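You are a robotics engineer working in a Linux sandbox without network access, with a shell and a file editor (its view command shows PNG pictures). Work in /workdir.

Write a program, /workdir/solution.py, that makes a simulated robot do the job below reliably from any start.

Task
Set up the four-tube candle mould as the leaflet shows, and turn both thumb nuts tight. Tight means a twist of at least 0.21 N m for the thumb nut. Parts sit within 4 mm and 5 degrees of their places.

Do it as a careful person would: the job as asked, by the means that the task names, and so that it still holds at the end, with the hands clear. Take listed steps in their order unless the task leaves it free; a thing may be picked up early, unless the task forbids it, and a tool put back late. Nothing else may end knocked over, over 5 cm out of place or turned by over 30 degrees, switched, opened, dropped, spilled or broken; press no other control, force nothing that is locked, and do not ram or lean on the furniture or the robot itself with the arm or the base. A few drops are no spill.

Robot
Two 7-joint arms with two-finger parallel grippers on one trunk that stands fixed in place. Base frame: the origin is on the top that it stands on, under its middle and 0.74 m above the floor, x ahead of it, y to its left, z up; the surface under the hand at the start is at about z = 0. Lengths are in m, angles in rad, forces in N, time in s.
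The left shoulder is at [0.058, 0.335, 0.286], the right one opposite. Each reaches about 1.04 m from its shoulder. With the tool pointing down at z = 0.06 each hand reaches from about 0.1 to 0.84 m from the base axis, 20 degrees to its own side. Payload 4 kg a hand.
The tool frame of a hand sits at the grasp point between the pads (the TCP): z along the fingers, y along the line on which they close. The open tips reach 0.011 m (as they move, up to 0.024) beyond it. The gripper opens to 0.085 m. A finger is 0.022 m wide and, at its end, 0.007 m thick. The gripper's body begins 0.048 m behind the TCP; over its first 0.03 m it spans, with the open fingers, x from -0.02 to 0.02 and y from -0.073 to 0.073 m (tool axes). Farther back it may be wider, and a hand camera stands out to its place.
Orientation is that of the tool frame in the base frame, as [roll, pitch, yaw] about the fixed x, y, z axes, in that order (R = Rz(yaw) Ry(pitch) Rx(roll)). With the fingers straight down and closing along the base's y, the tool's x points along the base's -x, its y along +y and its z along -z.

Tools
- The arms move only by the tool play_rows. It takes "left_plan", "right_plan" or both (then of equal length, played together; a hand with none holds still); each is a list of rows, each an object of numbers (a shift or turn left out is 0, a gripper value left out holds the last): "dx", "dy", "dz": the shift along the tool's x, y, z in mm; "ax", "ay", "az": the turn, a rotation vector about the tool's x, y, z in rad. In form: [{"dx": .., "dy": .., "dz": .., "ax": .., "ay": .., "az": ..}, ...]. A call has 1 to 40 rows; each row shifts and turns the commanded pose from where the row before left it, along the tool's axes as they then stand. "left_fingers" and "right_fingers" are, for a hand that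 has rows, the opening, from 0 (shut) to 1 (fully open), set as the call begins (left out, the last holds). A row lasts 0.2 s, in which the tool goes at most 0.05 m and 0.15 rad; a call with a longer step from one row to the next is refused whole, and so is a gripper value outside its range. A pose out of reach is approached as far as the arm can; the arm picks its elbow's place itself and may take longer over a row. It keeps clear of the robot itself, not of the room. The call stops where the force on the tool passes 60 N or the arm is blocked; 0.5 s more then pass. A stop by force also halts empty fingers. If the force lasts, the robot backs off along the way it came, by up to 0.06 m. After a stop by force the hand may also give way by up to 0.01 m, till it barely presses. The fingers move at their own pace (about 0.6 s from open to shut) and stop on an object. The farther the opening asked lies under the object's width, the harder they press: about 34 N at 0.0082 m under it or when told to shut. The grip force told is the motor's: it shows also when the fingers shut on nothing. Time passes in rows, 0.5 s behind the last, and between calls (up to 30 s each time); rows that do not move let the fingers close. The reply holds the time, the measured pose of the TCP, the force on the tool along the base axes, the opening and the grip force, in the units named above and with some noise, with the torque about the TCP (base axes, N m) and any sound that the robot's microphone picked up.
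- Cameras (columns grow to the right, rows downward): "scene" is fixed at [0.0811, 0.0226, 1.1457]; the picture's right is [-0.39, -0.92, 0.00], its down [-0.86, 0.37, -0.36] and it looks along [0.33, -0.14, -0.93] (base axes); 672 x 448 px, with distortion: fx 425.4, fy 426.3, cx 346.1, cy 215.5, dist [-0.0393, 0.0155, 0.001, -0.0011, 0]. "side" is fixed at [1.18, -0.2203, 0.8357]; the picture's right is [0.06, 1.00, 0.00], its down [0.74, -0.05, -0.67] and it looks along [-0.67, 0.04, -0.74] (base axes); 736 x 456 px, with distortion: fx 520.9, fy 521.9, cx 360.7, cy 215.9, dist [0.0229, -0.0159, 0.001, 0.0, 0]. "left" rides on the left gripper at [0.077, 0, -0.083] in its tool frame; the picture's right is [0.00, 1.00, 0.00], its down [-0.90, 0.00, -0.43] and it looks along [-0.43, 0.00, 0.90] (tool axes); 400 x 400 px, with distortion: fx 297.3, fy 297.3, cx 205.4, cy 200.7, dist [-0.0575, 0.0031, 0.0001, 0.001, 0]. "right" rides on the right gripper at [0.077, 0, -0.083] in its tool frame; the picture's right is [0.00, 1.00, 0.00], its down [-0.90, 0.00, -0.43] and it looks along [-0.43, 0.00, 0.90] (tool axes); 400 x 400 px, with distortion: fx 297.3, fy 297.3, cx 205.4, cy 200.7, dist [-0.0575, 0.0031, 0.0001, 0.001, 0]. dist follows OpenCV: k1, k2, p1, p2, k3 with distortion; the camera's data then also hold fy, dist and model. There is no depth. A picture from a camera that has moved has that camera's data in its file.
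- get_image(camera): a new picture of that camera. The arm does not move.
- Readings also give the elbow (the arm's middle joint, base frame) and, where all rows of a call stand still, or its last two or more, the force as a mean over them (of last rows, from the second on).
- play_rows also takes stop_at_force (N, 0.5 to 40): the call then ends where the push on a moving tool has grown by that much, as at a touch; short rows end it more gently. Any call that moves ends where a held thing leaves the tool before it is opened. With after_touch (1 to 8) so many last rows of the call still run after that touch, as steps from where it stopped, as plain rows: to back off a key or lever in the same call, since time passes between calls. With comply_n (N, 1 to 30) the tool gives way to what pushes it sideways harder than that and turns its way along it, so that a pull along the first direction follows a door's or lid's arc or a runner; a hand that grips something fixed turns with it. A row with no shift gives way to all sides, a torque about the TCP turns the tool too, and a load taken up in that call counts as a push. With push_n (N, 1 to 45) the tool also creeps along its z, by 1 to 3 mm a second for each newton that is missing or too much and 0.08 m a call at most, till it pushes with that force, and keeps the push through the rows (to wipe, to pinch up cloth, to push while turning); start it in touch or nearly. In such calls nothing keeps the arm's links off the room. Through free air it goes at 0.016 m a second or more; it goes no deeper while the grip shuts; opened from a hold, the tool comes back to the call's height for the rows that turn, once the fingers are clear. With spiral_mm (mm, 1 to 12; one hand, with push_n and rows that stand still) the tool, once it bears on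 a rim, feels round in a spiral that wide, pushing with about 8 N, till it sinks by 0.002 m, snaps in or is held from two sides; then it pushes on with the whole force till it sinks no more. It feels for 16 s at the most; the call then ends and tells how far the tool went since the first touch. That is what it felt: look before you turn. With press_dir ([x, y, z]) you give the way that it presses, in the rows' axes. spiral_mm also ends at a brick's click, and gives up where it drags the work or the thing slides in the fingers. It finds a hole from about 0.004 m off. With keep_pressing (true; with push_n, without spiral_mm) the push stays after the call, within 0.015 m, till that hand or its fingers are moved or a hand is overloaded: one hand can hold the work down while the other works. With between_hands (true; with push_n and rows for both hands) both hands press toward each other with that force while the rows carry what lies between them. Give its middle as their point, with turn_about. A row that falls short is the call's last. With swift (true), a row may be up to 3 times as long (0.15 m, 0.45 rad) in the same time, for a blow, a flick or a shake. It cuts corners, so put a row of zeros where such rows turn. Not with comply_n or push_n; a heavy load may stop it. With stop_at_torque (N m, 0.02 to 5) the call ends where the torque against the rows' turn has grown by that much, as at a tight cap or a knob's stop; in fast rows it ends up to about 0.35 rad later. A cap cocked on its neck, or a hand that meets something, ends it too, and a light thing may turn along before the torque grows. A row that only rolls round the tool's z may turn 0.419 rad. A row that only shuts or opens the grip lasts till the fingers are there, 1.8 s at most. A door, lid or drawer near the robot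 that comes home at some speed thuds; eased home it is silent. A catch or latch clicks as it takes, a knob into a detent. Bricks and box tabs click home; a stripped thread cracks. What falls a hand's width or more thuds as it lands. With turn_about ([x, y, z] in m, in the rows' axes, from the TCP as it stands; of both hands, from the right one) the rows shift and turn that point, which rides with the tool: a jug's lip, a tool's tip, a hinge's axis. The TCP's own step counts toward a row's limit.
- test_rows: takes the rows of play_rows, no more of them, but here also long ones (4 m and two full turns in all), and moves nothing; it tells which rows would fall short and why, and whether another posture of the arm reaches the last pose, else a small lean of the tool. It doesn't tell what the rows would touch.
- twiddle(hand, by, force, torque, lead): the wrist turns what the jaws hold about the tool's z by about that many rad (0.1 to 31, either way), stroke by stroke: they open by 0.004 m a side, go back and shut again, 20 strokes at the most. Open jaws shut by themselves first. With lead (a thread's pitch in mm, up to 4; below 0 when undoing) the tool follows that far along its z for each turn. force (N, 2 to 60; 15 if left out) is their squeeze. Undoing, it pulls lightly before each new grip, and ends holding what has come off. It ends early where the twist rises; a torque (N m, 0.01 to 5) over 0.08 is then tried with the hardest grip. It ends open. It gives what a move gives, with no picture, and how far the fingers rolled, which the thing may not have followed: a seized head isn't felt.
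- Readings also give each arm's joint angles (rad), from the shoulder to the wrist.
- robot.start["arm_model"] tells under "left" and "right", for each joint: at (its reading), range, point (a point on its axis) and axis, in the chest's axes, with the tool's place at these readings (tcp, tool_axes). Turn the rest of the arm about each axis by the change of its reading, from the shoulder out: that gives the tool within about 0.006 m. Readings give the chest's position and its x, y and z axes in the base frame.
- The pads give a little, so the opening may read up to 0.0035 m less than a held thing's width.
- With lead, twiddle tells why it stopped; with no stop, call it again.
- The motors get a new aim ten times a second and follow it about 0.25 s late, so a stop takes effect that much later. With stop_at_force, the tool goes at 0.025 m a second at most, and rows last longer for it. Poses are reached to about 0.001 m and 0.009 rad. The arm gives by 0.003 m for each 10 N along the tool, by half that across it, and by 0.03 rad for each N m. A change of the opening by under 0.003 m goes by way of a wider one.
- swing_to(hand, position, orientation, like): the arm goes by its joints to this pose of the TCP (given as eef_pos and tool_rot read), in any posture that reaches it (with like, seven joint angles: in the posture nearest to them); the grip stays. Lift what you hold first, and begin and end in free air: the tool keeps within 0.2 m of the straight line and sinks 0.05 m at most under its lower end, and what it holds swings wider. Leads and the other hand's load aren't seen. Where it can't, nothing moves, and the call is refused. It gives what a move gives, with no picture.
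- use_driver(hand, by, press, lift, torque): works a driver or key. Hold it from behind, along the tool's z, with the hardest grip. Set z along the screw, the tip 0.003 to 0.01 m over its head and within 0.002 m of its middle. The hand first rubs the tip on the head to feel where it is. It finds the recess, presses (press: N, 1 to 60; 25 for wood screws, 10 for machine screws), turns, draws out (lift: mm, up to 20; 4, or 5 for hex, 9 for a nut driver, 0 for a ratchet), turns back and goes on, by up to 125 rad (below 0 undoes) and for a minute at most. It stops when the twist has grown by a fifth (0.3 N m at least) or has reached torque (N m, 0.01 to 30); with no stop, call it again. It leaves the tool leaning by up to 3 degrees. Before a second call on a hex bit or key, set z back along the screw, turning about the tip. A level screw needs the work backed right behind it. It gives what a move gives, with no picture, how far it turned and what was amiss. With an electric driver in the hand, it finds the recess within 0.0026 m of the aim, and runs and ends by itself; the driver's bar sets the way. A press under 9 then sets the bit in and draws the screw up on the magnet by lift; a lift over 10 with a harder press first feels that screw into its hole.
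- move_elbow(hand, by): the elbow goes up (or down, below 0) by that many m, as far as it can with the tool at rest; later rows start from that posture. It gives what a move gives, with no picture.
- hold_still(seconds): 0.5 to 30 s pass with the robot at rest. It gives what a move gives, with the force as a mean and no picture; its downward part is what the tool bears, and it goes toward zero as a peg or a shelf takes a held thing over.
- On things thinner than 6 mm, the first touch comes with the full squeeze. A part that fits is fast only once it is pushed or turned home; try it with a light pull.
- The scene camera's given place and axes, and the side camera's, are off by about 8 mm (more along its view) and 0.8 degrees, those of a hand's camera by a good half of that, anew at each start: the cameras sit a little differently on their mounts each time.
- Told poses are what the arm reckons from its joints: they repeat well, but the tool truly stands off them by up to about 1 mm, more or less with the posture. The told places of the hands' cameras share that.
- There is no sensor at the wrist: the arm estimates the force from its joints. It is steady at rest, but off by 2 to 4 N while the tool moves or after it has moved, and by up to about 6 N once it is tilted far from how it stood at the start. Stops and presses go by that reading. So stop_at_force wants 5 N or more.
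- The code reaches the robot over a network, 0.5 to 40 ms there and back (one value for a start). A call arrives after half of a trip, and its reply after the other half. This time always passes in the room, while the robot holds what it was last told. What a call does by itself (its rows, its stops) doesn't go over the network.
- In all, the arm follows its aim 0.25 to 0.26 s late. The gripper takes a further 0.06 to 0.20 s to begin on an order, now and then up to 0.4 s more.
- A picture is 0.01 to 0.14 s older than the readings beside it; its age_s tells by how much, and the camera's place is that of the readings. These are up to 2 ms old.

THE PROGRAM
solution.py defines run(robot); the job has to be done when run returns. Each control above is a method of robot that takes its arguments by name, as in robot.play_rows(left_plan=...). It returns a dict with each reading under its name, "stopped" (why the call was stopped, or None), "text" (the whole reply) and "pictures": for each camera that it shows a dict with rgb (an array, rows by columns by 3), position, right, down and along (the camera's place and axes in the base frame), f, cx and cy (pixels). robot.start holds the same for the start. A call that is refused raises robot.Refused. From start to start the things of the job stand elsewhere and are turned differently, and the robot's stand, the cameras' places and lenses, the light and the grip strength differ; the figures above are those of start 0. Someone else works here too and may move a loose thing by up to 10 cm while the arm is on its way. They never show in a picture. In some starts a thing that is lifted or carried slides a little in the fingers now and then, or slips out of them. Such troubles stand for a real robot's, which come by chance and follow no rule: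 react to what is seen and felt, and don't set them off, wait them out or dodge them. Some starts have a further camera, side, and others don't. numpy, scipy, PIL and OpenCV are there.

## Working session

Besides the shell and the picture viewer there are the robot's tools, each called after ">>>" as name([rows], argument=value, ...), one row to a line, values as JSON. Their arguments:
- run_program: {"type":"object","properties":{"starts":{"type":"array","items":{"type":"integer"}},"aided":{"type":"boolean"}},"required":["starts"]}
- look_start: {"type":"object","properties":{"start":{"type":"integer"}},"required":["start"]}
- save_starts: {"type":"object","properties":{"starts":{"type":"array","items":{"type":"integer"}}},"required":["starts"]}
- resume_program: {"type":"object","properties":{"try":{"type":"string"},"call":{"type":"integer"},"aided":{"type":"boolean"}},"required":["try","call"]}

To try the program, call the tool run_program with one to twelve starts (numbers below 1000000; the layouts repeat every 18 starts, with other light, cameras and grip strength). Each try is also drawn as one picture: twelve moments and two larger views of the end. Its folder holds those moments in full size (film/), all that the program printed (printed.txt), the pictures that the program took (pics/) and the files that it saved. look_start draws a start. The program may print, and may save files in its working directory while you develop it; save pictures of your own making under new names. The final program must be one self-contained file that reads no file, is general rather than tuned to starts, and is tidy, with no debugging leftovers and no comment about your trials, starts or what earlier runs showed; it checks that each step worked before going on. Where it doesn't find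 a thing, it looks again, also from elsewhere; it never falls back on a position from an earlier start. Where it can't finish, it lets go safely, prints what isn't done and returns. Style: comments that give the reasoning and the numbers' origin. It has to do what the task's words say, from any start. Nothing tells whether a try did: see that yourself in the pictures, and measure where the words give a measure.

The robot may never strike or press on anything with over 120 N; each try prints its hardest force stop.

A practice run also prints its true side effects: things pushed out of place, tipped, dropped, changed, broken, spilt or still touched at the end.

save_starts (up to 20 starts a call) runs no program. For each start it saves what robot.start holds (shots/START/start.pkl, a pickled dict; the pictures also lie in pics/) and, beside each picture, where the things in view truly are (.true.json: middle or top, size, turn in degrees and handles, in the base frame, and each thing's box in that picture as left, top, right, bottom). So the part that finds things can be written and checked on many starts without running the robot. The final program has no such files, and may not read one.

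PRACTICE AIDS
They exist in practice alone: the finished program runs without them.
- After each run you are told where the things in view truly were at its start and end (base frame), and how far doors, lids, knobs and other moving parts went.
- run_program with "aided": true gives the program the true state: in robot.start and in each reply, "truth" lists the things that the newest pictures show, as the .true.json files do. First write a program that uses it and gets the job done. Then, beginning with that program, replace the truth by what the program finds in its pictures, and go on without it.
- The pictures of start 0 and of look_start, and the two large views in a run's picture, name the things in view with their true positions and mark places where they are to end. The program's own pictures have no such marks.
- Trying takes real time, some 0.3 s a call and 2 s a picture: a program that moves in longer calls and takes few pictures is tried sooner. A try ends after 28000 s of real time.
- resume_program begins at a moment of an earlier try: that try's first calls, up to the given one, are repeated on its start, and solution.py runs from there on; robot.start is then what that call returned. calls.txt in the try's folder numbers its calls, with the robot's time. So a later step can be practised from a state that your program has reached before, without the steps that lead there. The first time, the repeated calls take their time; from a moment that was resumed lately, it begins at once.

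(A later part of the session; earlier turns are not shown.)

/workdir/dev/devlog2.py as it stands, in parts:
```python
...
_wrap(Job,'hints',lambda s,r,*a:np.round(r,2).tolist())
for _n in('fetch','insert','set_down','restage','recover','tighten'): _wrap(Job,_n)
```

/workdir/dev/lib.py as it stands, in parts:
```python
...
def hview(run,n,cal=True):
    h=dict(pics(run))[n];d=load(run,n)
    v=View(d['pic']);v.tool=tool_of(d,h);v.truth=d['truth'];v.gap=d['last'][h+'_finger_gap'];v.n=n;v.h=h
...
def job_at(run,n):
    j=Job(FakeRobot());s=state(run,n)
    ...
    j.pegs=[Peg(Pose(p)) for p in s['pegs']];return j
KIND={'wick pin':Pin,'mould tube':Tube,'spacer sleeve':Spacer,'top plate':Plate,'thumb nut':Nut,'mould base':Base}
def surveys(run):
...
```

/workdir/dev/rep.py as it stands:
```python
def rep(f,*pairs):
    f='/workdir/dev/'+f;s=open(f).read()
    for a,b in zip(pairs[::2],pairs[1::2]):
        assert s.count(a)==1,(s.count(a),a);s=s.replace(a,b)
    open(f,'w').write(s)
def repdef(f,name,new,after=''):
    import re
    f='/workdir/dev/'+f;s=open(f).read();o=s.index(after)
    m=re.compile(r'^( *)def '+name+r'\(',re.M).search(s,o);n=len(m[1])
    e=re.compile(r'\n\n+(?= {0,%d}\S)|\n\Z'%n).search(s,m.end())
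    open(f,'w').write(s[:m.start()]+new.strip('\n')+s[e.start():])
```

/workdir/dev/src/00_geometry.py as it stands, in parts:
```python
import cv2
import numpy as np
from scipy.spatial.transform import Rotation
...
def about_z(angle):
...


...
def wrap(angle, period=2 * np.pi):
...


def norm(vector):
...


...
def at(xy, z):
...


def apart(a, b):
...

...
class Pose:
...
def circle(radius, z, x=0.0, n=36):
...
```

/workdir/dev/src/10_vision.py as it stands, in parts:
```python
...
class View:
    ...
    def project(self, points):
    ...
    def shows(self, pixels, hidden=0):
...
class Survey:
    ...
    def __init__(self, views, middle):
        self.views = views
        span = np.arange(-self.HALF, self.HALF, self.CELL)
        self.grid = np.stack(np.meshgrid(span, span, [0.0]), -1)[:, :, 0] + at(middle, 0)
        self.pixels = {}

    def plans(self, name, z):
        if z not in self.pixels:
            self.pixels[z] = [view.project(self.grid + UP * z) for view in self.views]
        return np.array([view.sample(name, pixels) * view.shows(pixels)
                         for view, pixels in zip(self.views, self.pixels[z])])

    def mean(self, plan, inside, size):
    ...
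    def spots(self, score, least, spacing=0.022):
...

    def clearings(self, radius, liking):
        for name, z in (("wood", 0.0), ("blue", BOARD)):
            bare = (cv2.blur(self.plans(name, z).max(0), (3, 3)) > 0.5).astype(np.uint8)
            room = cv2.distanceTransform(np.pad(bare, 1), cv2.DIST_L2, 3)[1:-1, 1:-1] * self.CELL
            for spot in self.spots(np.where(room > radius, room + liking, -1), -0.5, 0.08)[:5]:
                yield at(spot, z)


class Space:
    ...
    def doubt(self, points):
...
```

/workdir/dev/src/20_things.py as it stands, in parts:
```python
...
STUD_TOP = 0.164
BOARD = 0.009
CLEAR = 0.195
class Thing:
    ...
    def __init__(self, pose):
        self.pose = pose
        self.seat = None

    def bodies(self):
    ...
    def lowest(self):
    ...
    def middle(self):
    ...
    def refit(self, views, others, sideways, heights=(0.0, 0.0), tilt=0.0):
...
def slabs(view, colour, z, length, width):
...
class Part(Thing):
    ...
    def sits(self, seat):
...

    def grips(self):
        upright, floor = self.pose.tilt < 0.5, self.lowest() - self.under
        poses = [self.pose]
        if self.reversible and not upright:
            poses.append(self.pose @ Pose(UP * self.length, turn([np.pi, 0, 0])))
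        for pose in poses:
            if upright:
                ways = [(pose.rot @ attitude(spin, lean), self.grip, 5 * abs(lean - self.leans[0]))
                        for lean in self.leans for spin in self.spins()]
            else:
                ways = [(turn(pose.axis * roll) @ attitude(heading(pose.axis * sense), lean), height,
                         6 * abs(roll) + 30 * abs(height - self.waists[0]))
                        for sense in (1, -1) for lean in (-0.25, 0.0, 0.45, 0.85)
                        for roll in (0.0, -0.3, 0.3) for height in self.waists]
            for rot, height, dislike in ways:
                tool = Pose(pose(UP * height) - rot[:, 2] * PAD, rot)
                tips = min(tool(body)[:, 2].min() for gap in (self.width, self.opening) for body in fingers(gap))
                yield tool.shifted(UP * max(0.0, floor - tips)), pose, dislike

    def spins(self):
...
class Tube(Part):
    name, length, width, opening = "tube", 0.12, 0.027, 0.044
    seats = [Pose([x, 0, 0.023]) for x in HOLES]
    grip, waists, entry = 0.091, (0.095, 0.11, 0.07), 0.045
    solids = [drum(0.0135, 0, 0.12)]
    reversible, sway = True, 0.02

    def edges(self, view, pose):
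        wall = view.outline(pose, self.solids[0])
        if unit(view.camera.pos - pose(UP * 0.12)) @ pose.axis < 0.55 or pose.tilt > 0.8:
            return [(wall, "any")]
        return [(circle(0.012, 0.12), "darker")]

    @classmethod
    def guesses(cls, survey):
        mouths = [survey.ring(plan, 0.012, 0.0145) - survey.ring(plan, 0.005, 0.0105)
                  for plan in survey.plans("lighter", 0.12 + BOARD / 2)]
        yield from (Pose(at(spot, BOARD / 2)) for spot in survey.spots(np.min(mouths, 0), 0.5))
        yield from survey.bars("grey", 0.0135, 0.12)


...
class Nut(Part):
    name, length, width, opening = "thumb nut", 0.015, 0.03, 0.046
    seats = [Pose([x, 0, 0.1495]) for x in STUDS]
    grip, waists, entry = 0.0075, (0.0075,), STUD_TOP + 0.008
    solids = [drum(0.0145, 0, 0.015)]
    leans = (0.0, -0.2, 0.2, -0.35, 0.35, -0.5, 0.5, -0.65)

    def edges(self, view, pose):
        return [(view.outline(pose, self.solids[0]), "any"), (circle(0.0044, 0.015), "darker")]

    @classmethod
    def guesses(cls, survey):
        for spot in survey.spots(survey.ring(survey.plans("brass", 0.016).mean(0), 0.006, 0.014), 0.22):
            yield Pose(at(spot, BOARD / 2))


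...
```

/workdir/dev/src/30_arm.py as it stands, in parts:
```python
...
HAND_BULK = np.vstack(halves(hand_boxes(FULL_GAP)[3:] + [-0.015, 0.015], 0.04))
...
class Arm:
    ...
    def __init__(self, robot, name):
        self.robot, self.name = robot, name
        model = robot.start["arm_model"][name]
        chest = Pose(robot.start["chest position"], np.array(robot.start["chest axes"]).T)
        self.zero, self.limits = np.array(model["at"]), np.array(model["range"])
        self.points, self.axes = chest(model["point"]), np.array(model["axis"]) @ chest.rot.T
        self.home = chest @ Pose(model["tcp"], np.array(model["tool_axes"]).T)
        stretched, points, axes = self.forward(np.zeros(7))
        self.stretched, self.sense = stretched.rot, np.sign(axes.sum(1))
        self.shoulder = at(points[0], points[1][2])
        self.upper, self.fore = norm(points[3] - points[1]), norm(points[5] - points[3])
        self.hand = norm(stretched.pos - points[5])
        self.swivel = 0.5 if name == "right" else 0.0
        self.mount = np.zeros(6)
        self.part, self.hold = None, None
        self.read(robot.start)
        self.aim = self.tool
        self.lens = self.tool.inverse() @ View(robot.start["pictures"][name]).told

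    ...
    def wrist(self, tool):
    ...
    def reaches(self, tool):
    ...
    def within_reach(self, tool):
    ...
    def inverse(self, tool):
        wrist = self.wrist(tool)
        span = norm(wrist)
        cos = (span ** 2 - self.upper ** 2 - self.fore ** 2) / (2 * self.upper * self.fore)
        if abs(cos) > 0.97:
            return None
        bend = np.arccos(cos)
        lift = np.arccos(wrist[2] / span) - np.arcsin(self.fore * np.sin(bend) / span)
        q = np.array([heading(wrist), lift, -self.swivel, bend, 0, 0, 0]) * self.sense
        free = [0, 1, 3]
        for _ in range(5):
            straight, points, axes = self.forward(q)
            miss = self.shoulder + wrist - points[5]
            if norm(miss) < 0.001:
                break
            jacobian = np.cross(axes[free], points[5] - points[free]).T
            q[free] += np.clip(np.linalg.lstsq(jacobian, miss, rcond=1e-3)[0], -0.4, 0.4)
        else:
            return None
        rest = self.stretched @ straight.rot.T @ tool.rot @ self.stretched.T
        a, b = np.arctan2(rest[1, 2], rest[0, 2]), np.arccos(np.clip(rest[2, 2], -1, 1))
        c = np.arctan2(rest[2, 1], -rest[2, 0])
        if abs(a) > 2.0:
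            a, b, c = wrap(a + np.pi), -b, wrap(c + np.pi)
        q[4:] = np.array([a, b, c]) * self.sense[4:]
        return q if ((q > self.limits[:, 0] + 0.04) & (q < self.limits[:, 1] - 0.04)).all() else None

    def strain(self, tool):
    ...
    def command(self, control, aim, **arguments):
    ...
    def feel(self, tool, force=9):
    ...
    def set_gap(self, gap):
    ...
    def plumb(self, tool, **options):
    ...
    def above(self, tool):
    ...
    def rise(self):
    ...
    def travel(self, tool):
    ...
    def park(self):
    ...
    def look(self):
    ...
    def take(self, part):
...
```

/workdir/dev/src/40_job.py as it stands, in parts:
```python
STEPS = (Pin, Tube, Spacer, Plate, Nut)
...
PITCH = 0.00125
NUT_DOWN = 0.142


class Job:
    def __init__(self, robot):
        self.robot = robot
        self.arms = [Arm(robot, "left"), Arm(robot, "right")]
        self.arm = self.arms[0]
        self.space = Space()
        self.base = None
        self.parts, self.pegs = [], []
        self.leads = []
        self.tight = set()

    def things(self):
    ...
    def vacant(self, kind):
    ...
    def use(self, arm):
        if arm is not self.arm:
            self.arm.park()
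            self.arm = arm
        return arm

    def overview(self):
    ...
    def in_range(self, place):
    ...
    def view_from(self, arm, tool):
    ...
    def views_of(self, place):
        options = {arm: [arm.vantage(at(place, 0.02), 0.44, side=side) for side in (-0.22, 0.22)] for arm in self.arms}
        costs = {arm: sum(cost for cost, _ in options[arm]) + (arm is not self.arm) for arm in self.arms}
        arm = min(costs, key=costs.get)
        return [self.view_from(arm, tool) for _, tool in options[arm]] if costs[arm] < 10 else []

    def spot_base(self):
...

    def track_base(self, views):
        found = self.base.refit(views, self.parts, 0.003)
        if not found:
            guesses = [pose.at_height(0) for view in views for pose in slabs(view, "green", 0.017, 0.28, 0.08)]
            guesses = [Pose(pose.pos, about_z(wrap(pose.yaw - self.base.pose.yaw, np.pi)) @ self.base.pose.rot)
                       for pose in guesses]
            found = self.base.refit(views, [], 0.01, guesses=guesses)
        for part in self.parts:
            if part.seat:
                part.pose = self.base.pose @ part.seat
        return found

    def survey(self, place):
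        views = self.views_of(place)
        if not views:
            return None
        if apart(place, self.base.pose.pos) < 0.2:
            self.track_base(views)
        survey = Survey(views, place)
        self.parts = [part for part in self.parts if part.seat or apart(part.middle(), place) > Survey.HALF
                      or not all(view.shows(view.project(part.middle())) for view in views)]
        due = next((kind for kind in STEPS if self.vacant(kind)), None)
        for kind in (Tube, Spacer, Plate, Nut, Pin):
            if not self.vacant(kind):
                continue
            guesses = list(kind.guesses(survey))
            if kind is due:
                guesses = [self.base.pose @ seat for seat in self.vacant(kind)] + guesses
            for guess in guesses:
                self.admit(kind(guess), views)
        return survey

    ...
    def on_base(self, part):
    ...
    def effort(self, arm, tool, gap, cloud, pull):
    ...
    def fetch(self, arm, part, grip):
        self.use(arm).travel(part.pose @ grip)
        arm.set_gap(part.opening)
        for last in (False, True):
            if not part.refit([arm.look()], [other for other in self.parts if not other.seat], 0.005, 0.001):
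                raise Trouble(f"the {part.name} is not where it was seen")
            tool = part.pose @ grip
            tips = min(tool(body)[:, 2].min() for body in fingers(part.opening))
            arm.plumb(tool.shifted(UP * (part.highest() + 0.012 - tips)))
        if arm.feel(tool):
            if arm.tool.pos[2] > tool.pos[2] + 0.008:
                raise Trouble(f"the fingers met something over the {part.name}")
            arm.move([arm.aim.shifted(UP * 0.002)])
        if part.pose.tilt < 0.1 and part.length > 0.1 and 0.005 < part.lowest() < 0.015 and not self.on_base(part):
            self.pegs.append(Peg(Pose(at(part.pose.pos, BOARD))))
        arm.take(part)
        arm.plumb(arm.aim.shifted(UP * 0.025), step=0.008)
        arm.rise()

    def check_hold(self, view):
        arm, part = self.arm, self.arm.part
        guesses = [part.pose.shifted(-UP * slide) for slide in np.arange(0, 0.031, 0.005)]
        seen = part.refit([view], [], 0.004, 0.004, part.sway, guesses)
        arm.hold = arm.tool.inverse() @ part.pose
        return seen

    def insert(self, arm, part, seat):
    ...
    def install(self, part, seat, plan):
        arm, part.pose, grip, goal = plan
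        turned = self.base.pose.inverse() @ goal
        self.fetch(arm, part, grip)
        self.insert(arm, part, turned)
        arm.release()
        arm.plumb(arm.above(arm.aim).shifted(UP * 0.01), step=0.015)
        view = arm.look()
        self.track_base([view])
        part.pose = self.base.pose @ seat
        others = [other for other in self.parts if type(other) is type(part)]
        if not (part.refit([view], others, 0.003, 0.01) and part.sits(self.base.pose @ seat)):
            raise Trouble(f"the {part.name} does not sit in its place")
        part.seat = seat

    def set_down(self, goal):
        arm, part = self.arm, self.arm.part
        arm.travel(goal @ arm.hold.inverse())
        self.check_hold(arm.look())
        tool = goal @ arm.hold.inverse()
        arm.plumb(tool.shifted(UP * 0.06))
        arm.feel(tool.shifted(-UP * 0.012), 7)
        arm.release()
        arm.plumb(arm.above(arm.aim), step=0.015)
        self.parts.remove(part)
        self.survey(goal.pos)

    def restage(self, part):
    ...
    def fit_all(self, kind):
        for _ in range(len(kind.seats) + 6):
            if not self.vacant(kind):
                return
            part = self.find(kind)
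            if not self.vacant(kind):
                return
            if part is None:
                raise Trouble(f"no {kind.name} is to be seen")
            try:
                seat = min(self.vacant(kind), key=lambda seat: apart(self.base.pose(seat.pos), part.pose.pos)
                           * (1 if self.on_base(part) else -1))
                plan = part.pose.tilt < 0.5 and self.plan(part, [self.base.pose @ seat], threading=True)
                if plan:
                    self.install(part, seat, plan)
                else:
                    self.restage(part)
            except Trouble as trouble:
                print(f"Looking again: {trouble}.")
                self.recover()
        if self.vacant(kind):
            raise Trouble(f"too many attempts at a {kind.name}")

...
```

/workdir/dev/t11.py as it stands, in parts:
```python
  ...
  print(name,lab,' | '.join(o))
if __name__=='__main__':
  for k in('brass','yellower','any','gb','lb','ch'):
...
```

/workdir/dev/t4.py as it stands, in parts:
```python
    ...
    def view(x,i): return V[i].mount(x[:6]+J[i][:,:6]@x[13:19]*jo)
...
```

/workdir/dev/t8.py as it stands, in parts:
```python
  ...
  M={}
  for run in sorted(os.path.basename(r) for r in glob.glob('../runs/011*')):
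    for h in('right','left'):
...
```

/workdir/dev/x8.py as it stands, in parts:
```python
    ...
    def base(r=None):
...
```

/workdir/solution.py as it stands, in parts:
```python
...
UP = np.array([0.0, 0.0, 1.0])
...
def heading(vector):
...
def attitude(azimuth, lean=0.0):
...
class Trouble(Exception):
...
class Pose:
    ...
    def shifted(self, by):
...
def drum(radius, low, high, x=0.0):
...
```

View /workdir/start0/pics/000_side.png

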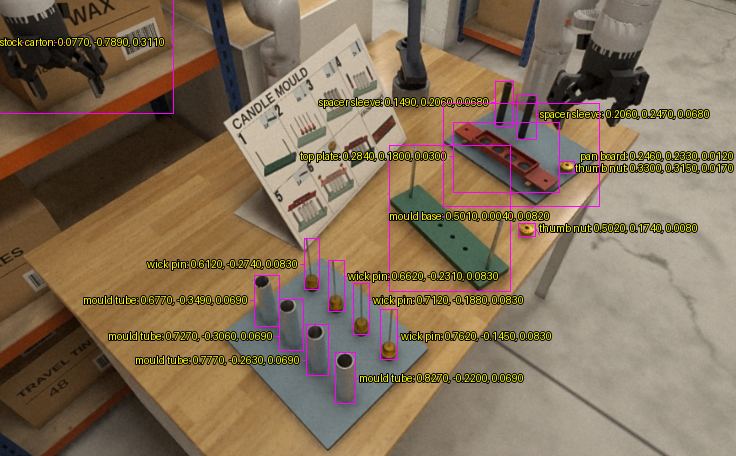

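```bash
cd /workdir/dev && export OMP_NUM_THREADS=1 && cat > e1.py <<'EOF'
from rep import *
repdef('src/40_job.py','track_base','''
    def place_base(self, pose):
        self.base.pose = pose
        for part in self.parts:
            if part.seat:
                part.pose = pose @ part.seat

    def track_base(self, views):
        known = self.base.pose
        seen = (pose for view in views for pose in slabs(view, "green", 0.017, 0.28, 0.08))
        for guess in chain([known], seen):
            self.place_base(Pose(at(guess.pos, 0), about_z(wrap(guess.yaw - known.yaw, np.pi)) @ known.rot))
            found = self.base.refit(views, self.parts, 0.003 if guess is known else 0.012)
            self.place_base(self.base.pose if found else known)
            if found:
                return True
        return False
''')
repdef('src/40_job.py','survey','''
    def survey(self, place):
        views = self.views_of(place)
        if not views:
            return None
        if apart(place, self.base.pose.pos) < 0.2:
            self.track_base(views)
        survey = Survey(views, place)
        self.parts = [part for part in self.parts if part.seat or not survey.covers(part.middle())]
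        wanted = [kind for kind in STEPS if self.vacant(kind)]
        guesses = [kind(self.base.pose @ seat) for kind in wanted[:1] for seat in self.vacant(kind)]
        guesses += [kind(pose) for kind in wanted for pose in kind.guesses(survey)]
        seen = [part for part in guesses if survey.covers(part.middle()) and self.confirm(part, views)]
        for part in sorted(seen, key=lambda part: -part.score):
            if not any(part.excludes(other) for other in self.parts):
                self.parts.append(part)
                part.seat = next((seat for seat in self.vacant(type(part)) if part.sits(self.base.pose @ seat)), None)
        return survey
''')
repdef('src/40_job.py','admit','''
    def confirm(self, part, views):
        others = [other for other in self.parts if apart(other.middle(), part.middle()) > 0.02]
        return (part.refit(views, others, 0.006, (-0.009, 0.009), 0.1 * (part.pose.tilt > 0.1))
                and -0.006 < part.lowest() < (STUD_TOP + 0.01 if self.on_base(part) else 0.035))
''')
rep('src/10_vision.py','''    def plans(self, name, z):''','''    def covers(self, point):
        return apart(point, self.middle) < self.HALF and all(view.shows(view.project(point)) for view in self.views)

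    def plans(self, name, z):''','''        self.views = views
''','''        self.views, self.middle = views, middle
''')
rep('src/00_geometry.py','import cv2\n','from itertools import chain\n\nimport cv2\n')
rep('src/20_things.py','''    def grips(self):''','''    def excludes(self, other):
        distance = min(norm(other.middle() - self.middle()), norm(other.pose.pos - self.pose.pos))
        return distance < 0.017 and (type(other) is type(self) or not other.seat)

    def grips(self):''')
EOF
python3 e1.py; cat > t19.py <<'EOF'
# replay the surveys of runs
from lib import *
def replay(run,p,N,verbose=False):
    j=job_at(run,N[0]);j.parts=[q for q in j.parts if q.seat];V=[hview(run,n) for n in N[-2:]];j.views_of=lambda p:V;log=[]
    ad=j.confirm
    def confirm(part,views):
        part.score=-1;r=ad(part,views);log.append(part);return r
    j.confirm=confirm;j.survey(p);return j,V,log
if __name__=='__main__':
  G={}
  for run in sorted(os.path.basename(r) for a in sys.argv[1:] for r in glob.glob('../runs/'+a+'*')):
    last=None
    for p,N in surveys(run):
        j,V,log=replay(run,p,N);T=[t for t in V[1].truth if t['name'] in KIND and t['name']!='mould base'];hit=set()
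        for q in log+[q for q in j.parts if q not in log]:
            c=[(norm(q.middle()-t['centre']),k) for k,t in enumerate(T) if KIND[t['name']] is type(q)];d,k=min(c,default=(1,0))
            dt=abs(np.degrees(q.pose.tilt)-T[k]['tilt']) if c else 99;dt=min(dt,abs(180-np.degrees(q.pose.tilt)-T[k]['tilt'])) if c else 99
            ok=d<.009 and dt<10
            if q in j.parts:
                if ok:
                    hit.add(k)
                    if q in log: G.setdefault((q.name,q.pose.tilt>.1),[]).append([q.score,*(q.middle()-T[k]['centre'])*1e3,dt])
                else: print(run,N,'FALSE',q.name,q.middle()*1e3,'tilt %.0f q %.2f d %.0f doubt %.2f'%(np.degrees(q.pose.tilt),getattr(q,'score',-1),d*1e3,j.space.doubt(q.middle()+circle(.03,0,n=8))))
            elif not ok and q.score>.38 and not any(apart(o.pose.pos,q.pose.pos)<.012 and o.score>q.score for o in j.parts if hasattr(o,'score')): G.setdefault(('near miss '+q.name,q.pose.tilt>.1),[]).append([q.score,0,0,0,0])
        for k,t in enumerate(T):
            if k not in hit and apart(t['centre'],p)<.2 and all(v.shows(v.project(t['centre'])) for v in V):
                print(run,N,'MISSED',t['name'],t['centre'],t['tilt'],[(q.name[:5],round(float(q.score),2),round(np.degrees(q.pose.tilt))) for q in log if min(apart(q.middle(),t['centre']),apart(q.pose.pos,t['centre']))<.03])
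  for k,g in sorted(G.items()): g=np.array(g);print(k[0],'lying' if k[1] else '',len(g),'q',np.percentile(g[:,0],[0,10,50,100]),g[:,1:].mean(0),g[:,1:].std(0))
EOF
time python3 t19.py 015 014 | cut -c1-200
```

```text
015_start0 [119, 121] FALSE tube [ 379.37 -198.57    9.97] tilt 88 q 0.54 d 339 doubt 0.62
015_start0 [127, 129] FALSE tube [ 398.26 -210.64   15.07] tilt 89 q 0.61 d 316 doubt 0.50
015_start0 [127, 129] FALSE spacer sleeve [294.55 147.48  31.88] tilt 89 q 0.47 d 138 doubt 0.00
015_start0 [135, 137] FALSE tube [ 328.96 -218.04   57.46] tilt 0 q 0.49 d 372 doubt 1.00
015_start0 [139, 141] FALSE wick pin [ 753.68 -125.9    80.17] tilt 22 q 0.49 d 21 doubt 0.00
015_start0 [183, 185] FALSE tube [ 399.01 -207.73   20.87] tilt 88 q 0.59 d 316 doubt 0.62
015_start0 [183, 185] FALSE spacer sleeve [307.16 156.03  31.86] tilt 90 q 0.46 d 141 doubt 0.00
015_start0 [188, 190] FALSE tube [ 329.89 -217.45   58.23] tilt 0 q 0.60 d 371 doubt 1.00
015_start0 [188, 190] FALSE tube [ 433.87 -240.08    9.06] tilt 89 q 0.50 d 273 doubt 0.50
015_start0 [188, 190] FALSE tube [ 296.38 -132.89   15.68] tilt 88 q 0.45 d 441 doubt 0.50
015_start0 [202, 204] FALSE tube [ 403.69 -212.17   19.33] tilt 96 q 0.61 d 310 doubt 0.62
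015_start0 [207, 209] FALSE tube [ 456.19 -251.51   21.3 ] tilt 94 q 0.59 d 246 doubt 0.75
015_start0 [279, 281] FALSE tube [ 398.6  -210.95   14.5 ] tilt 87 q 0.60 d 205 doubt 0.50
015_start0 [284, 286] FALSE tube [716.62  47.17  16.72] tilt 84 q 0.48 d 213 doubt 0.25
015_start0 [284, 286] FALSE tube [ 436.47 -242.2     8.18] tilt 91 q 0.50 d 229 doubt 0.50
015_start0 [289, 291] FALSE tube [ 472.67 -254.54   21.12] tilt 98 q 0.47 d 230 doubt 0.50
015_start10 [52, 54] MISSED wick pin [0.637, -0.028, 0.008] 96 [('wick ', 0.63, 98)]
015_start10 [94, 96] FALSE tube [ 443.97 -294.35    9.24] tilt 88 q 0.47 d 236 doubt 0.50
015_start10 [94, 96] FALSE tube [ 431.34 -281.24    8.35] tilt 90 q 0.48 d 251 doubt 0.38
015_start10 [144, 146] FALSE tube [ 316.43 -230.61   56.09] tilt 0 q 0.64 d 368 doubt 1.00
015_start10 [149, 151] FALSE tube [ 368.46 -205.1    27.91] tilt 88 q 0.51 d 331 doubt 0.62
015_start10 [168, 170] FALSE tube [ 430.1  -277.17   13.87] tilt 89 q 0.53 d 251 doubt 0.50
015_start10 [168, 170] FALSE tube [ 367.76 -210.64   17.2 ] tilt 90 q 0.50 d 330 doubt 0.62
015_start10 [168, 170] FALSE tube [ 384.8  -230.2    14.74] tilt 90 q 0.49 d 308 doubt 0.62
015_start10 [168, 170] MISSED wick pin [0.637, -0.028, 0.008] 96 [('wick ', 0.5, 88)]
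015_start10 [173, 175] FALSE tube [ 443.44 -294.14   11.08] tilt 90 q 0.54 d 236 doubt 0.50
015_start10 [173, 175] FALSE tube [ 402.64 -251.53   11.57] tilt 89 q 0.45 d 285 doubt 0.50
015_start10 [185, 187] FALSE tube [ 442.67 -292.43   13.59] tilt 86 q 0.47 d 236 doubt 0.50
015_start122 [88, 90] FALSE wick pin [626.25  20.56  77.99] tilt 0 q 0.81 d 175 doubt 0.00
015_start122 [88, 90] MISSED thumb nut [0.626, 0.02, 0.008] 0 [('wick ', 0.81, 0), ('thumb', 0.81, 0)]
near miss spacer sleeve lying 4 q [0.38 0.38 0.4  0.42] [0. 0. 0. 0.] [0. 0. 0. 0.]
near miss tube  8 q [0.39 0.42 0.69 0.88] [0. 0. 0. 0.] [0. 0. 0. 0.]
near miss tube lying 35 q [0.38 0.38 0.41 0.54] [0. 0. 0. 0.] [0. 0. 0. 0.]
near miss wick pin lying 2 q [0.42 0.43 0.46 0.5 ] [0. 0. 0. 0.] [0. 0. 0. 0.]
spacer sleeve  12 q [0.9  0.91 0.92 0.95] [-0.39  0.03 -2.22  0.  ] [0.4  0.72 1.51 0.  ]
thumb nut  25 q [0.68 0.74 0.82 0.9 ] [ 0.35  0.23 -1.71  0.  ] [0.79 0.78 1.17 0.  ]
top plate  13 q [0.88 0.88 0.93 0.95] [ 0.03  0.02 -0.11  0.  ] [0.6  0.76 0.97 0.  ]
tube  48 q [0.63 0.73 0.88 0.96] [-0.16 -0.03 -0.52  0.  ] [0.73 0.79 0.65 0.  ]
wick pin  23 q [0.75 0.81 0.85 0.88] [-0.12  0.03  0.39  0.  ] [0.72 0.68 2.13 0.  ]
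wick pin lying 4 q [0.49 0.5  0.55 0.64] [-0.14 -0.79  2.5   2.49] [1.08 0.9  1.58 1.1 ]
real	0m40.913s
user	0m40.982s
sys	0m0.928s
```

```bash
cd /workdir/dev && export OMP_NUM_THREADS=1 && cat > t20.py <<'EOF'
from t19 import *
G={};D={}
for run in sorted(os.path.basename(r) for a in sys.argv[1:] for r in glob.glob('../runs/'+a+'*')):
    for p,N in surveys(run):
        j,V,log=replay(run,p,N);T=[t for t in V[1].truth if t['name'] in KIND and t['name']!='mould base']
        for q in log:
            if not T: continue
            t=min(T,key=lambda t:min(apart(t['centre'],q.middle()),apart(t['centre'],q.pose.pos)))
            near=min(apart(t['centre'],q.middle()),apart(t['centre'],q.pose.pos))<.012
            key=(q.name,'lying' if q.pose.tilt>.1 else 'up', (t['name']+(' lying' if t['tilt']>6 else '')) if near else 'nothing')
            G.setdefault(key,[]).append([q.score,j.space.doubt(q.middle()+circle(.03,0,n=8)),q.lowest()*1e3])
            if near and t['tilt']>6: print(run,N,q.name,'q %.2f'%q.score,q.middle()*1e3,np.degrees(q.pose.tilt),'low %.1f'%(q.lowest()*1e3),t['centre'],t['tilt'])
for k,g in sorted(G.items()): g=np.array(g);print(k,len(g),'q',np.percentile(g[:,0],[0,50,90,100]),'doubt',np.percentile(g[:,1],[0,50,100]),'low',np.percentile(g[:,2],[0,50,100]))
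EOF
python3 t20.py 015 014 | cut -c1-200
```

```text
015_start10 [52, 54] wick pin q 0.63 [636.02 -28.12   4.85] 97.75063632598781 low -6.4 [0.637, -0.028, 0.008] 96
015_start10 [94, 96] wick pin q 0.57 [635.63 -30.12  12.9 ] 97.18254752123491 low 2.3 [0.637, -0.028, 0.008] 96
015_start10 [144, 146] wick pin q 0.49 [638.38 -24.29  10.92] 86.42859263599719 low -7.0 [0.637, -0.028, 0.008] 96
015_start10 [149, 151] wick pin q 0.60 [637.08 -28.2    3.19] 94.40727878270279 low -6.4 [0.637, -0.028, 0.008] 96
015_start10 [156, 158] wick pin q 0.49 [637.73 -27.62   9.43] 92.31353309572528 low -2.3 [0.637, -0.028, 0.008] 96
015_start10 [168, 170] wick pin q 0.50 [636.01 -25.94  -3.09] 87.60162724894082 low -19.7 [0.637, -0.028, 0.008] 96
015_start10 [173, 175] wick pin q 0.64 [635.97 -28.5    8.78] 94.38774056356941 low -0.8 [0.637, -0.028, 0.008] 96
015_start10 [180, 182] wick pin q 0.53 [638.11 -28.93  10.91] 92.52453181254668 low -0.6 [0.637, -0.028, 0.008] 96
('spacer sleeve', 'lying', 'nothing') 21 q [0.   0.36 0.42 0.47] doubt [0.   0.88 1.  ] low [ 4.5   4.51 22.15]
('spacer sleeve', 'up', 'nothing') 4 q [0.   0.   0.08 0.11] doubt [0.5  0.69 0.75] low [4.5 4.5 4.5]
('spacer sleeve', 'up', 'spacer sleeve') 12 q [0.9  0.92 0.94 0.95] doubt [0. 0. 0.] low [4.55 7.31 9.31]
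('thumb nut', 'up', 'mould tube') 1 q [0. 0. 0. 0.] doubt [0. 0. 0.] low [4.5 4.5 4.5]
('thumb nut', 'up', 'nothing') 93 q [0.   0.04 0.23 0.36] doubt [0. 0. 1.] low [4.5 4.5 4.5]
('thumb nut', 'up', 'thumb nut') 26 q [0.68 0.82 0.9  0.9 ] doubt [0. 0. 0.] low [-2.18 -0.14 10.19]
('thumb nut', 'up', 'wick pin') 83 q [0.   0.21 0.32 0.39] doubt [0. 0. 0.] low [4.5 4.5 4.5]
('top plate', 'up', 'top plate') 25 q [0.88 0.93 0.94 0.95] doubt [0. 0. 0.] low [18.45 21.18 22.18]
('tube', 'lying', 'nothing') 118 q [0.   0.37 0.5  0.61] doubt [0.  0.5 1. ] low [-8.65  4.55 12.02]
('tube', 'up', 'mould tube') 47 q [0.63 0.89 0.94 0.96] doubt [0. 0. 0.] low [ 7.31  8.46 10.64]
('tube', 'up', 'nothing') 121 q [0.   0.13 0.36 0.88] doubt [0.   0.75 1.  ] low [-11.24   4.5    4.5 ]
('tube', 'up', 'spacer sleeve') 9 q [0.32 0.43 0.49 0.52] doubt [0. 0. 0.] low [-4.46  4.5   4.5 ]
('tube', 'up', 'wick pin') 21 q [0.   0.02 0.08 0.88] doubt [0. 0. 0.] low [22.49 23.   23.  ]
('wick pin', 'lying', 'nothing') 11 q [0.   0.2  0.26 0.26] doubt [0. 0. 1.] low [-17.79   4.91   9.02]
('wick pin', 'lying', 'thumb nut') 17 q [0.28 0.35 0.41 0.47] doubt [0. 0. 0.] low [-6.17  1.11  9.5 ]
('wick pin', 'lying', 'wick pin') 10 q [0.   0.01 0.52 0.82] doubt [0. 0. 0.] low [-10.19   8.15  13.71]
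('wick pin', 'lying', 'wick pin lying') 8 q [0.49 0.55 0.63 0.64] doubt [0. 0. 0.] low [-19.75  -4.36   2.31]
('wick pin', 'up', 'nothing') 25 q [0.02 0.09 0.11 0.17] doubt [0. 0. 0.] low [6.2 9.  9. ]
('wick pin', 'up', 'thumb nut') 8 q [0.68 0.77 0.85 0.9 ] doubt [0.   0.   0.12] low [-14.92   6.86  12.33]
('wick pin', 'up', 'wick pin') 67 q [0.62 0.84 0.87 0.88] doubt [0. 0. 0.] low [ 2.07 10.18 14.24]
```

```bash
cd /workdir/dev && ls; grep -l twiddle *.py; for r in 010_start6 009_start6; do grep -E "twidd" ../runs/$r/log.txt | cut -c1-420; done; grep -c twidd ../runs/01[12]*/log.txt | tr '\n' ' '
```

```text
a.png
b.png
build
cal11.pkl
cal4.pkl
devlog.py
devlog2.py
e1.py
ev.py
fl
grid.py
kin.py
leaf.png
lg
lib.py
lib0.py
m0.png
m1.png
m2.png
m6.npy
mont.py
old_motion.py
old_vision.py
pg.py
rep.py
src
t1.py
t10.py
t11.py
t12.py
t13.py
t14.py
t15.py
t16.py
t17.py
t18.py
t19.py
t2.py
t20.py
t3.py
t4.py
t5.py
t6.py
t7.py
t8.py
t9.py
tab.py
tags.py
vis0.py
x1.py
x2.py
x3.py
x4.py
x5.py
x6.py
x7.py
x8.py
xc.py
devlog.py
x4.py
x5.py
x6.py
#18 [430] twidd l {'by': 9, 'torque': 0.3} p [515.8  90.9 170. ] r [ 3.138  0.002 -0.4  ] F [0.8 0.  0.6] M [-0.13 -0.09 -0.06] g 44.6 0.0 q [ 0.64  0.61  0.26  1.48 -0.18  1.08  0.06] fingers rolled: 9.006 strokes: 4
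#3 [779] twidd l {'by': 2, 'lead': 1.25, 'torque': 0.25} p [361.9 -88.3 166.9] r [ 3.14   0.    -0.953] F [3.  0.2 0.7] M [-0.08  0.16  0.14] g 43.9 0.1 q [ 0.92  0.61 -0.03  1.47  0.02  1.06 -0.  ] fingers rolled: 0.0 strokes: 2 stopped: the twist at the wrist rose to the torque asked for
#6 [800] twidd l {'by': 2, 'lead': 1.25, 'torque': 0.35} p [362.7 -88.9 166.4] r [-3.142 -0.004 -2.044] F [-0.2  1.9 -0.7] M [-0.14 -0.34 -0.2 ] g 43.9 0.0 q [ 0.75  0.64 -0.33  1.46  0.22  1.08  0.93] fingers rolled: 1.1 strokes: 4 stopped: the twist at the wrist rose to the torque asked for
#9 [810] twidd l {'by': 2, 'lead': 1.25, 'torque': 0.5} p [362.7 -89.4 166.3] r [-3.138  0.002  2.241] F [ 1.1 -0.7 -1.7] M [ 0.11 -0.01 -0.07] g 43.9 0.0 q [ 0.46  0.8  -0.91  1.44  0.65  1.21  2.6 ] fingers rolled: 2.007 strokes: 2
#12 [833] twidd l {'by': 2, 'lead': 1.25, 'torque': 0.7} p [362.5 -89.2 166.1] r [-3.14   0.     2.346] F [ 0.9 -0.3  1. ] M [ 0.06 -0.11  0.05] g 43.6 0.1 q [ 0.47  0.79 -0.89  1.45  0.63  1.2   2.5 ] fingers rolled: 2.007 strokes: 2
#15 [863] twidd l {'by': 2, 'lead': 1.25, 'torque': 1.0} p [361.8 -89.5 165.8] r [3.141 0.003 2.442] F [ 1.6 -0.9 -0.7] M [ 0.04 -0.11 -0.01] g 44.6 0.0 q [ 0.48  0.78 -0.87  1.45  0.62  1.19  2.41] fingers rolled: 2.007 strokes: 4
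#18 [884] twidd l {'by': 2, 'lead': 1.25, 'torque': 1.5} p [362.5 -89.4 165.9] r [-3.138  0.01   2.569] F [ 1.8 -1.3 -1.6] M [0.17 0.01 0.03] g 44.3 0.0 q [ 0.48  0.77 -0.84  1.46  0.6   1.17  2.3 ] fingers rolled: 2.007 strokes: 3
../runs/011_start0/log.txt:0 ../runs/011_start1/log.txt:0 ../runs/011_start10/log.txt:0 ../runs/011_start14/log.txt:0 ../runs/011_start16/log.txt:0 ../runs/011_start3/log.txt:0 ../runs/011_start7/log.txt:0 ../runs/011_start8/log.txt:0 ../runs/012_start100/log.txt:0 ../runs/012_start101/log.txt:0 ../runs/012_start102/log.txt:0 ../runs/012_start103/log.txt:0 ../runs/012_start104/log.txt:0 ../runs/012_start105/log.txt:0 ../runs/012_start106/log.txt:0 ../runs/012_start107/log.txt:0 ../runs/012_start110/log.txt:0 ../runs/012_start112/log.txt:0 ../runs/012_start113/log.txt:0 ../runs/012_start115/log.txt:0 
```

```bash
cd /workdir/dev && cat x4.py | head -50; for r in 006_start6 007_start6 008_start6; do grep -E "twidd" ../runs/$r/log.txt | cut -c1-330; done; cat ../runs/009_start6/calls.txt | head -5; ls ../runs/009_start6
```

```text
def run(robot):
    L=Arm(robot,'left');R=Arm(robot,'right')
    R.swing([0.58,-0.45,0.36],attitude(-0.2))
    c=np.array([.4382,0.0003,0]);yaw=np.radians(-130.7);u=about_z(yaw)[:,0]
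    nuts=[np.array([.353,.126,0]),np.array([.261,-.005,0])];studs=[c+u*k*.118 for k in(-1,1)]
    for i in range(2):
        p=nuts[i];s=studs[i];A=attitude(L.bearing(p),0)
        L.swing(at(p,.24),A);L.line(at(p,.08),gap=.05);robot.get_image(camera='left')
        L.line(at(p,.026),still=1);robot.get_image(camera='left')
        L.line(gap=0,still=2);tr(robot,'thumb nut')
        L.line(at(p,.24));robot.get_image(camera='left')
        A=attitude(L.bearing(s),0)
        L.swing(at(s,.24),A);robot.get_image(camera='left');tr(robot,'thumb nut')
        L.line(at(s+[.002*i,0,0],.197),still=1);robot.get_image(camera='left')
        L.line(at(L.aim,.17),step=.002,stop_at_force=6);tr(robot,'thumb nut');robot.get_image(camera='left')
        if i: L.line(push_n=8,spiral_mm=3,still=2);tr(robot,'thumb nut')
        for k in range(8):
            L.read(robot.twiddle(hand='left',by=6.28 if k==0 else 31,lead=1.25,torque=.35));tr(robot,'thumb nut');robot.get_image(camera='left')
            if L.reply['stopped']:break
        L.aim,L.aim_rot=L.pos,L.rot
        L.line(gap=.05,still=1);L.line(at(L.aim,.24));robot.get_image(camera='left');tr(robot,'mould base')
#19 [375] twidd l {'by': 6.28, 'lead': 1.25, 'torque': 0.35} p [515.3  90.7 173.6] r [-3.14   0.002  2.655] F [ 0.4  1.2 -0.5] M [-0.26 -0.2   0.  ] g 43.9 0.0 q [ 0.02  0.76 -0.85  1.45  0.59  1.2   2.68] fingers rolled: 6.283 strokes: 3
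#22 [448] twidd l {'by': 31, 'lead': 1.25, 'torque': 0.35} p [516.1  89.9 170.5] r [ 3.14  -0.009  2.302] F [ 1.3  1.2 -2.4] M [-0.31  0.1   0.13] g 43.9 0.1 q [-0.02  0.82 -0.96  1.43  0.68  1.25  2.97] fingers rolled: 16.057 strokes: 6
#25 [520] twidd l {'by': 31, 'lead': 1.25, 'torque': 0.35} p [515.1  90.8 167.7] r [3.136 0.009 2.292] F [ 0.2  1.7 -1.4] M [-0.35 -0.11 -0.21] g 43.9 0.0 q [-0.03  0.81 -0.97  1.46  0.7   1.22  2.97] fingers rolled: 15.708 strokes: 6
#28 [540] twidd l {'by': 31, 'lead': 1.25, 'torque': 0.35} p [515.2  90.8 167.6] r [-3.138 -0.002 -1.033] F [ 2.3  0.7 -0.2] M [ 0.05 -0.04 -0.04] g 43.9 0.1 q [ 0.34  0.62 -0.23  1.47  0.16  1.06  0.42] fingers rolled: 0.017 strokes: 2 stopped: the twist at the wrist rose to the torque asked for
#54 [597] twidd l {'by': 6.28, 'lead': 1.25, 'torque': 0.35} p [363.3 -90.2 173.6] r [3.138 0.017 2.216] F [ 1.2  1.  -0.9] M [-0.2  -0.1  -0.08] g 43.9 0.1 q [ 0.45  0.78 -0.92  1.45  0.65  1.21  2.62] fingers rolled: 6.283 strokes: 3
#57 [670] twidd l {'by': 31, 'lead': 1.25, 'torque': 0.35} p [362.1 -88.6 171.4] r [3.129 0.016 1.862] F [ 0.3  1.5 -1.4] M [-0.14 -0.11  0.17] g 43.2 0.1 q [ 0.4   0.84 -1.04  1.46  0.75  1.25  2.9 ] fingers rolled: 16.057 strokes: 6
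#60 [741] twidd l {'by': 31, 'lead': 1.25, 'torque': 0.35} p [362.4 -88.9 169.7] r [-3.134  0.022  1.852] F [ 1.5 -0.4  0.1] M [0.16 0.18 0.01] g 44.3 0.0 q [ 0.39  0.85 -1.06  1.46  0.75  1.25  2.91] fingers rolled: 15.708 strokes: 6
#63 [762] twidd l {'by': 31, 'lead': 1.25, 'torque': 0.35} p [362.3 -89.1 170. ] r [-3.14  -0.019 -1.419] F [ 0.6 -0.1 -1.4] M [ 0.05 -0.13  0.07] g 44.3 0.0 q [ 0.75  0.63 -0.31  1.48  0.2   1.06  0.31] fingers rolled: 0.017 strokes: 2 stopped: the twist at the wrist rose to the torque asked for
1 7.7 s swing_to
2 15.2 s swing_to
3 15.2 s get_image
4 18.0 s swing_to
5 19.4 s play_rows
calls.txt
film
film.png
log.txt
p0004_side.pkl
p0005_side.pkl
p0007_side.pkl
p0008_side.pkl
p0010_side.pkl
p0011_side.pkl
p0013_side.pkl
p0014_side.pkl
p0016_side.pkl
p0017_side.pkl
p0019_side.pkl
p0020_side.pkl
p0023_side.pkl
p0025_side.pkl
p0027_side.pkl
p0029_side.pkl
p0031_side.pkl
p0033_side.pkl
p0035_side.pkl
p0037_side.pkl
p0039_side.pkl
p0041_side.pkl
p0043_side.pkl
p0045_side.pkl
p0047_side.pkl
p0049_side.pkl
p0051_side.pkl
p0053_side.pkl
p0055_side.pkl
p0057_side.pkl
p0059_side.pkl
p0061_side.pkl
p0063_side.pkl
p0065_side.pkl
p0067_side.pkl
p0069_side.pkl
p0071_side.pkl
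p0073_side.pkl
p0075_side.pkl
p0077_side.pkl
pics
printed.txt
solution.py
```

```bash
cd /workdir/dev && export OMP_NUM_THREADS=1 && cat > e1.py <<'EOF'
from rep import *
J='src/40_job.py'
rep(J,'for part in sorted(seen, key=lambda part: -part.score):','for part in sorted(seen, key=lambda part: (isinstance(part, Pin), -part.score)):',
'''        survey = Survey(views, place)
''','''        survey = self.ground = Survey(views, place)
''','''            return None
        if apart(place''','''            return
        if apart(place''','''None)
        return survey
''','''None)
''','''        self.leads = []
''','''        self.leads = []
        self.ground = None
''','''if not other.seat], 0.005, 0.001)''','''if not other.seat], 0.005)''',
'part.refit([view], others, 0.003, 0.01)','part.refit([view], others, 0.002, (-0.004, 0.012))',
'''        self.arm.park()


def run''','''        nuts = [part for part in self.parts if isinstance(part, Nut) and part.seat]
        for nut in nuts + nuts[:1]:
            self.tighten(nut)
        self.arm.park()


def run''',
'''        return [self.view_from(arm, tool) for _, tool in options[arm]] if costs[arm] < 10 else []
''','''        try:
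            return [self.view_from(arm, tool) for _, tool in options[arm] if costs[arm] < 10]
        except Trouble:
            return []
''','''NUT_DOWN = 0.142
''','''RUN = 38.0
''')
repdef(J,'confirm','''
    def confirm(self, part, views):
        others = [other for other in self.parts if apart(other.middle(), part.middle()) > 0.02]
        return (part.refit(views, others, 0.006, (-0.009, 0.009), 0.1 * (part.pose.tilt > 0.1))
                and part.score > 0.45 + 0.4 * self.space.doubt(part.middle() + circle(0.03, 0, n=8))
                and -0.01 < part.lowest() < (STUD_TOP + 0.01 if self.on_base(part) else 0.035))
''')
repdef(J,'check_hold','''
    def check_hold(self, view):
        arm, part = self.arm, self.arm.part
        seen = part.refit([view], [], 0.003, (-0.032, 0.003), part.sway)
        arm.hold = arm.tool.inverse() @ part.pose
        return seen
''')
repdef(J,'plan','''
    def cloud(self, part):
        return np.vstack([body for thing in self.things() if thing is not part for body in thing.bodies()])[::2]

    def plan_put(self, arm, part, grip, goals, cloud, threading=False):
        options = [(np.inf, None)]
        for goal in (goal @ Pose(np.zeros(3), about_z(spin)) for goal in goals for spin in part.spins()):
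            tool = goal @ grip
            if not threading or arm.reaches(tool.shifted(UP * (CLEAR + 0.005 - goal.pos[2]))):
                options.append((self.effort(arm, tool, part.width + 0.014, cloud, 0.0), goal))
        return min(options, key=lambda option: option[0])

    def plan(self, part, goals, threading=False):
        cloud = self.cloud(part)
        around = np.vstack([cloud] + part.bodies())
        picks = []
        for tool, pose, dislike in part.grips():
            top = tool.shifted(UP * (CLEAR - part.pose.pos[2]))
            for arm in self.arms:
                cost = self.effort(arm, tool, part.opening, around, apart(arm.within_reach(top).pos, top.pos))
                picks.append((cost + dislike + 0.5 * (arm is not self.arm), arm, tool, pose))
        least, best, tried = 40, None, set()
        for cost, arm, tool, pose in sorted(picks, key=lambda pick: pick[0]):
            grip = pose.inverse() @ tool
            key = (arm, *np.round([grip.rot[2, 0] * 20, grip.rot[2, 2] * 20, grip.pos[2] * 100]))
            if cost < least and key not in tried:
                tried.add(key)
                more, goal = self.plan_put(arm, part, grip, goals, cloud, threading)
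                if cost + more < least:
                    least, best = cost + more, (arm, pose, grip, goal)
        return best
''')
repdef(J,'restage','''
    def rests(self, part):
        radius = 0.14 if isinstance(part, Plate) else 0.03
        return [Pose(spot) for spot in self.ground.clearings(radius) if self.in_range(spot)]

    def restage(self, part):
        plan = self.plan(part, self.rests(part))
        if not plan:
            raise Trouble(f"the {part.name} cannot be taken as it lies")
        arm, part.pose, grip, goal = plan
        self.fetch(arm, part, grip)
        self.set_down(goal)
''')
repdef(J,'recover','''
    def let_go(self):
        arm, part = self.arm, self.arm.part
        if part:
            _, goal = self.plan_put(arm, part, arm.hold.inverse(), self.rests(part), self.cloud(part))
            self.set_down(goal or part.origin)
        else:
            arm.set_gap(max(arm.gap, 0.02) + 0.01)
            arm.rise()

    def recover(self, trouble):
        print(f"Looking again: {trouble}.")
        try:
            self.let_go()
        except Trouble:
            self.let_go()
        self.survey(self.arm.tool.pos)
''')
rep(J,'''        self.parts.remove(part)
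        self.survey(goal.pos)
''','','''        self.set_down(goal)
''','''        self.set_down(goal)
        self.survey(goal.pos)
''','''                print(f"Looking again: {trouble}.")
                self.recover()
''','''                self.recover(trouble)
''','''        arm.take(part)
''','''        part.origin = part.pose
        arm.take(part)
''','''        self.use(arm).travel(part.pose @ grip)
''','''        self.parts.remove(part)
        self.use(arm).travel(part.pose @ grip)
''','''        part.seat = seat
''','''        part.seat = seat
        self.parts.append(part)
''')
repdef(J,'tighten','''
    def plan_turning(self, nut):
        def cost(option):
            arm, azimuth = option
            sweep = [Pose(nut.pose(UP * 0.02), attitude(azimuth - angle)) for angle in np.linspace(0, np.pi, 7)]
            doubt = max(self.space.doubt(tool(HAND_BULK)) for tool in sweep)
            stretch = max(0.0, norm(arm.wrist(sweep[0])) - 0.67)
            first, last = arm.inverse(sweep[0]), arm.inverse(sweep[-1])
            if first is None or last is None or (last[6] - first[6]) * arm.sense[6] < 0:
                return np.inf
            return arm.strain(sweep[3]) + 200 * doubt + 100 * stretch + 2 * (arm.name == "right")

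        return min(((arm, azimuth) for arm in self.arms for azimuth in nut.spins()), key=cost)

    def tighten(self, nut):
        arm, azimuth = self.plan_turning(nut)
        self.tight.discard(nut)
        while nut.turned < RUN + 20:
            sunk = PITCH * min(nut.turned, RUN) / (2 * np.pi)
            self.use(arm).travel(Pose(nut.pose.pos, attitude(azimuth)))
            arm.set_gap(0.043)
            view = arm.look()
            self.track_base([view])
            nut.pose = nut.pose.shifted(-UP * sunk)
            if not nut.refit([view], [], 0.003):
                raise Trouble("a thumb nut is no longer on its stud")
            tool = Pose(nut.pose(UP * 0.0255), attitude(azimuth))
            arm.plumb(tool.shifted(UP * 0.02))
            arm.feel(tool)
            reply = arm.command("twiddle", None, hand=arm.name, by=float(np.clip(RUN + 2 - nut.turned, 3, 15)),
                                lead=PITCH * 1000, torque=float(np.interp(nut.turned - RUN, [5, 14], [0.33, 0.23])))
            nut.turned += max(reply["fingers rolled"], 0.0 if "twist" in (reply["stopped"] or "") else 1.0)
            arm.plumb(arm.above(arm.aim), step=0.015)
            if "torque asked" in (reply["stopped"] or ""):
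                self.tight.add(nut)
                return
        raise Trouble("a thumb nut does not come tight")
''')
rep('src/20_things.py','''    leans = (0.0, -0.2, 0.2, -0.35, 0.35, -0.5, 0.5, -0.65)
''','''    leans = (0.0, -0.2, 0.2, -0.35, 0.35, -0.5, 0.5, -0.65)
    turned = 0.0
''','''    solids = [drum(0.0135, 0, 0.12)]
    reversible, sway = True, 0.02''','''    solids = [drum(0.0135, 0, 0.12)]
    reversible = True''','''        self.seat = None
''','''        self.seat = self.origin = None
''')
repdef('src/10_vision.py','clearings','''
    def clearings(self, radius):
        for name, z in (("wood", 0.0), ("blue", BOARD)):
            bare = (cv2.blur(self.plans(name, z).max(0), (3, 3)) > 0.5).astype(np.uint8)
            room = cv2.distanceTransform(np.pad(bare, 1), cv2.DIST_L2, 3)[1:-1, 1:-1] * self.CELL
            yield from (at(spot, z) for spot in self.spots(room, radius, 0.08)[:5])
''')
rep('src/30_arm.py','''        self.swivel = 0.5 if name == "right" else 0.0
''','','''        q = np.array([heading(wrist), lift, -self.swivel''','''        swivel = np.interp(heading(wrist), [0.0, 0.8], [0.5, -0.3]) if self.name == "right" else 0.0
        q = np.array([heading(wrist), lift, -swivel''')
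EOF
python3 e1.py; sed -i "s/'recover','tighten')/'recover','tighten','let_go')/" devlog2.py; ./build; python3 -m pyflakes ../solution.py 2>&1 | head
```

```text
python3.13: No module named pyflakes
```

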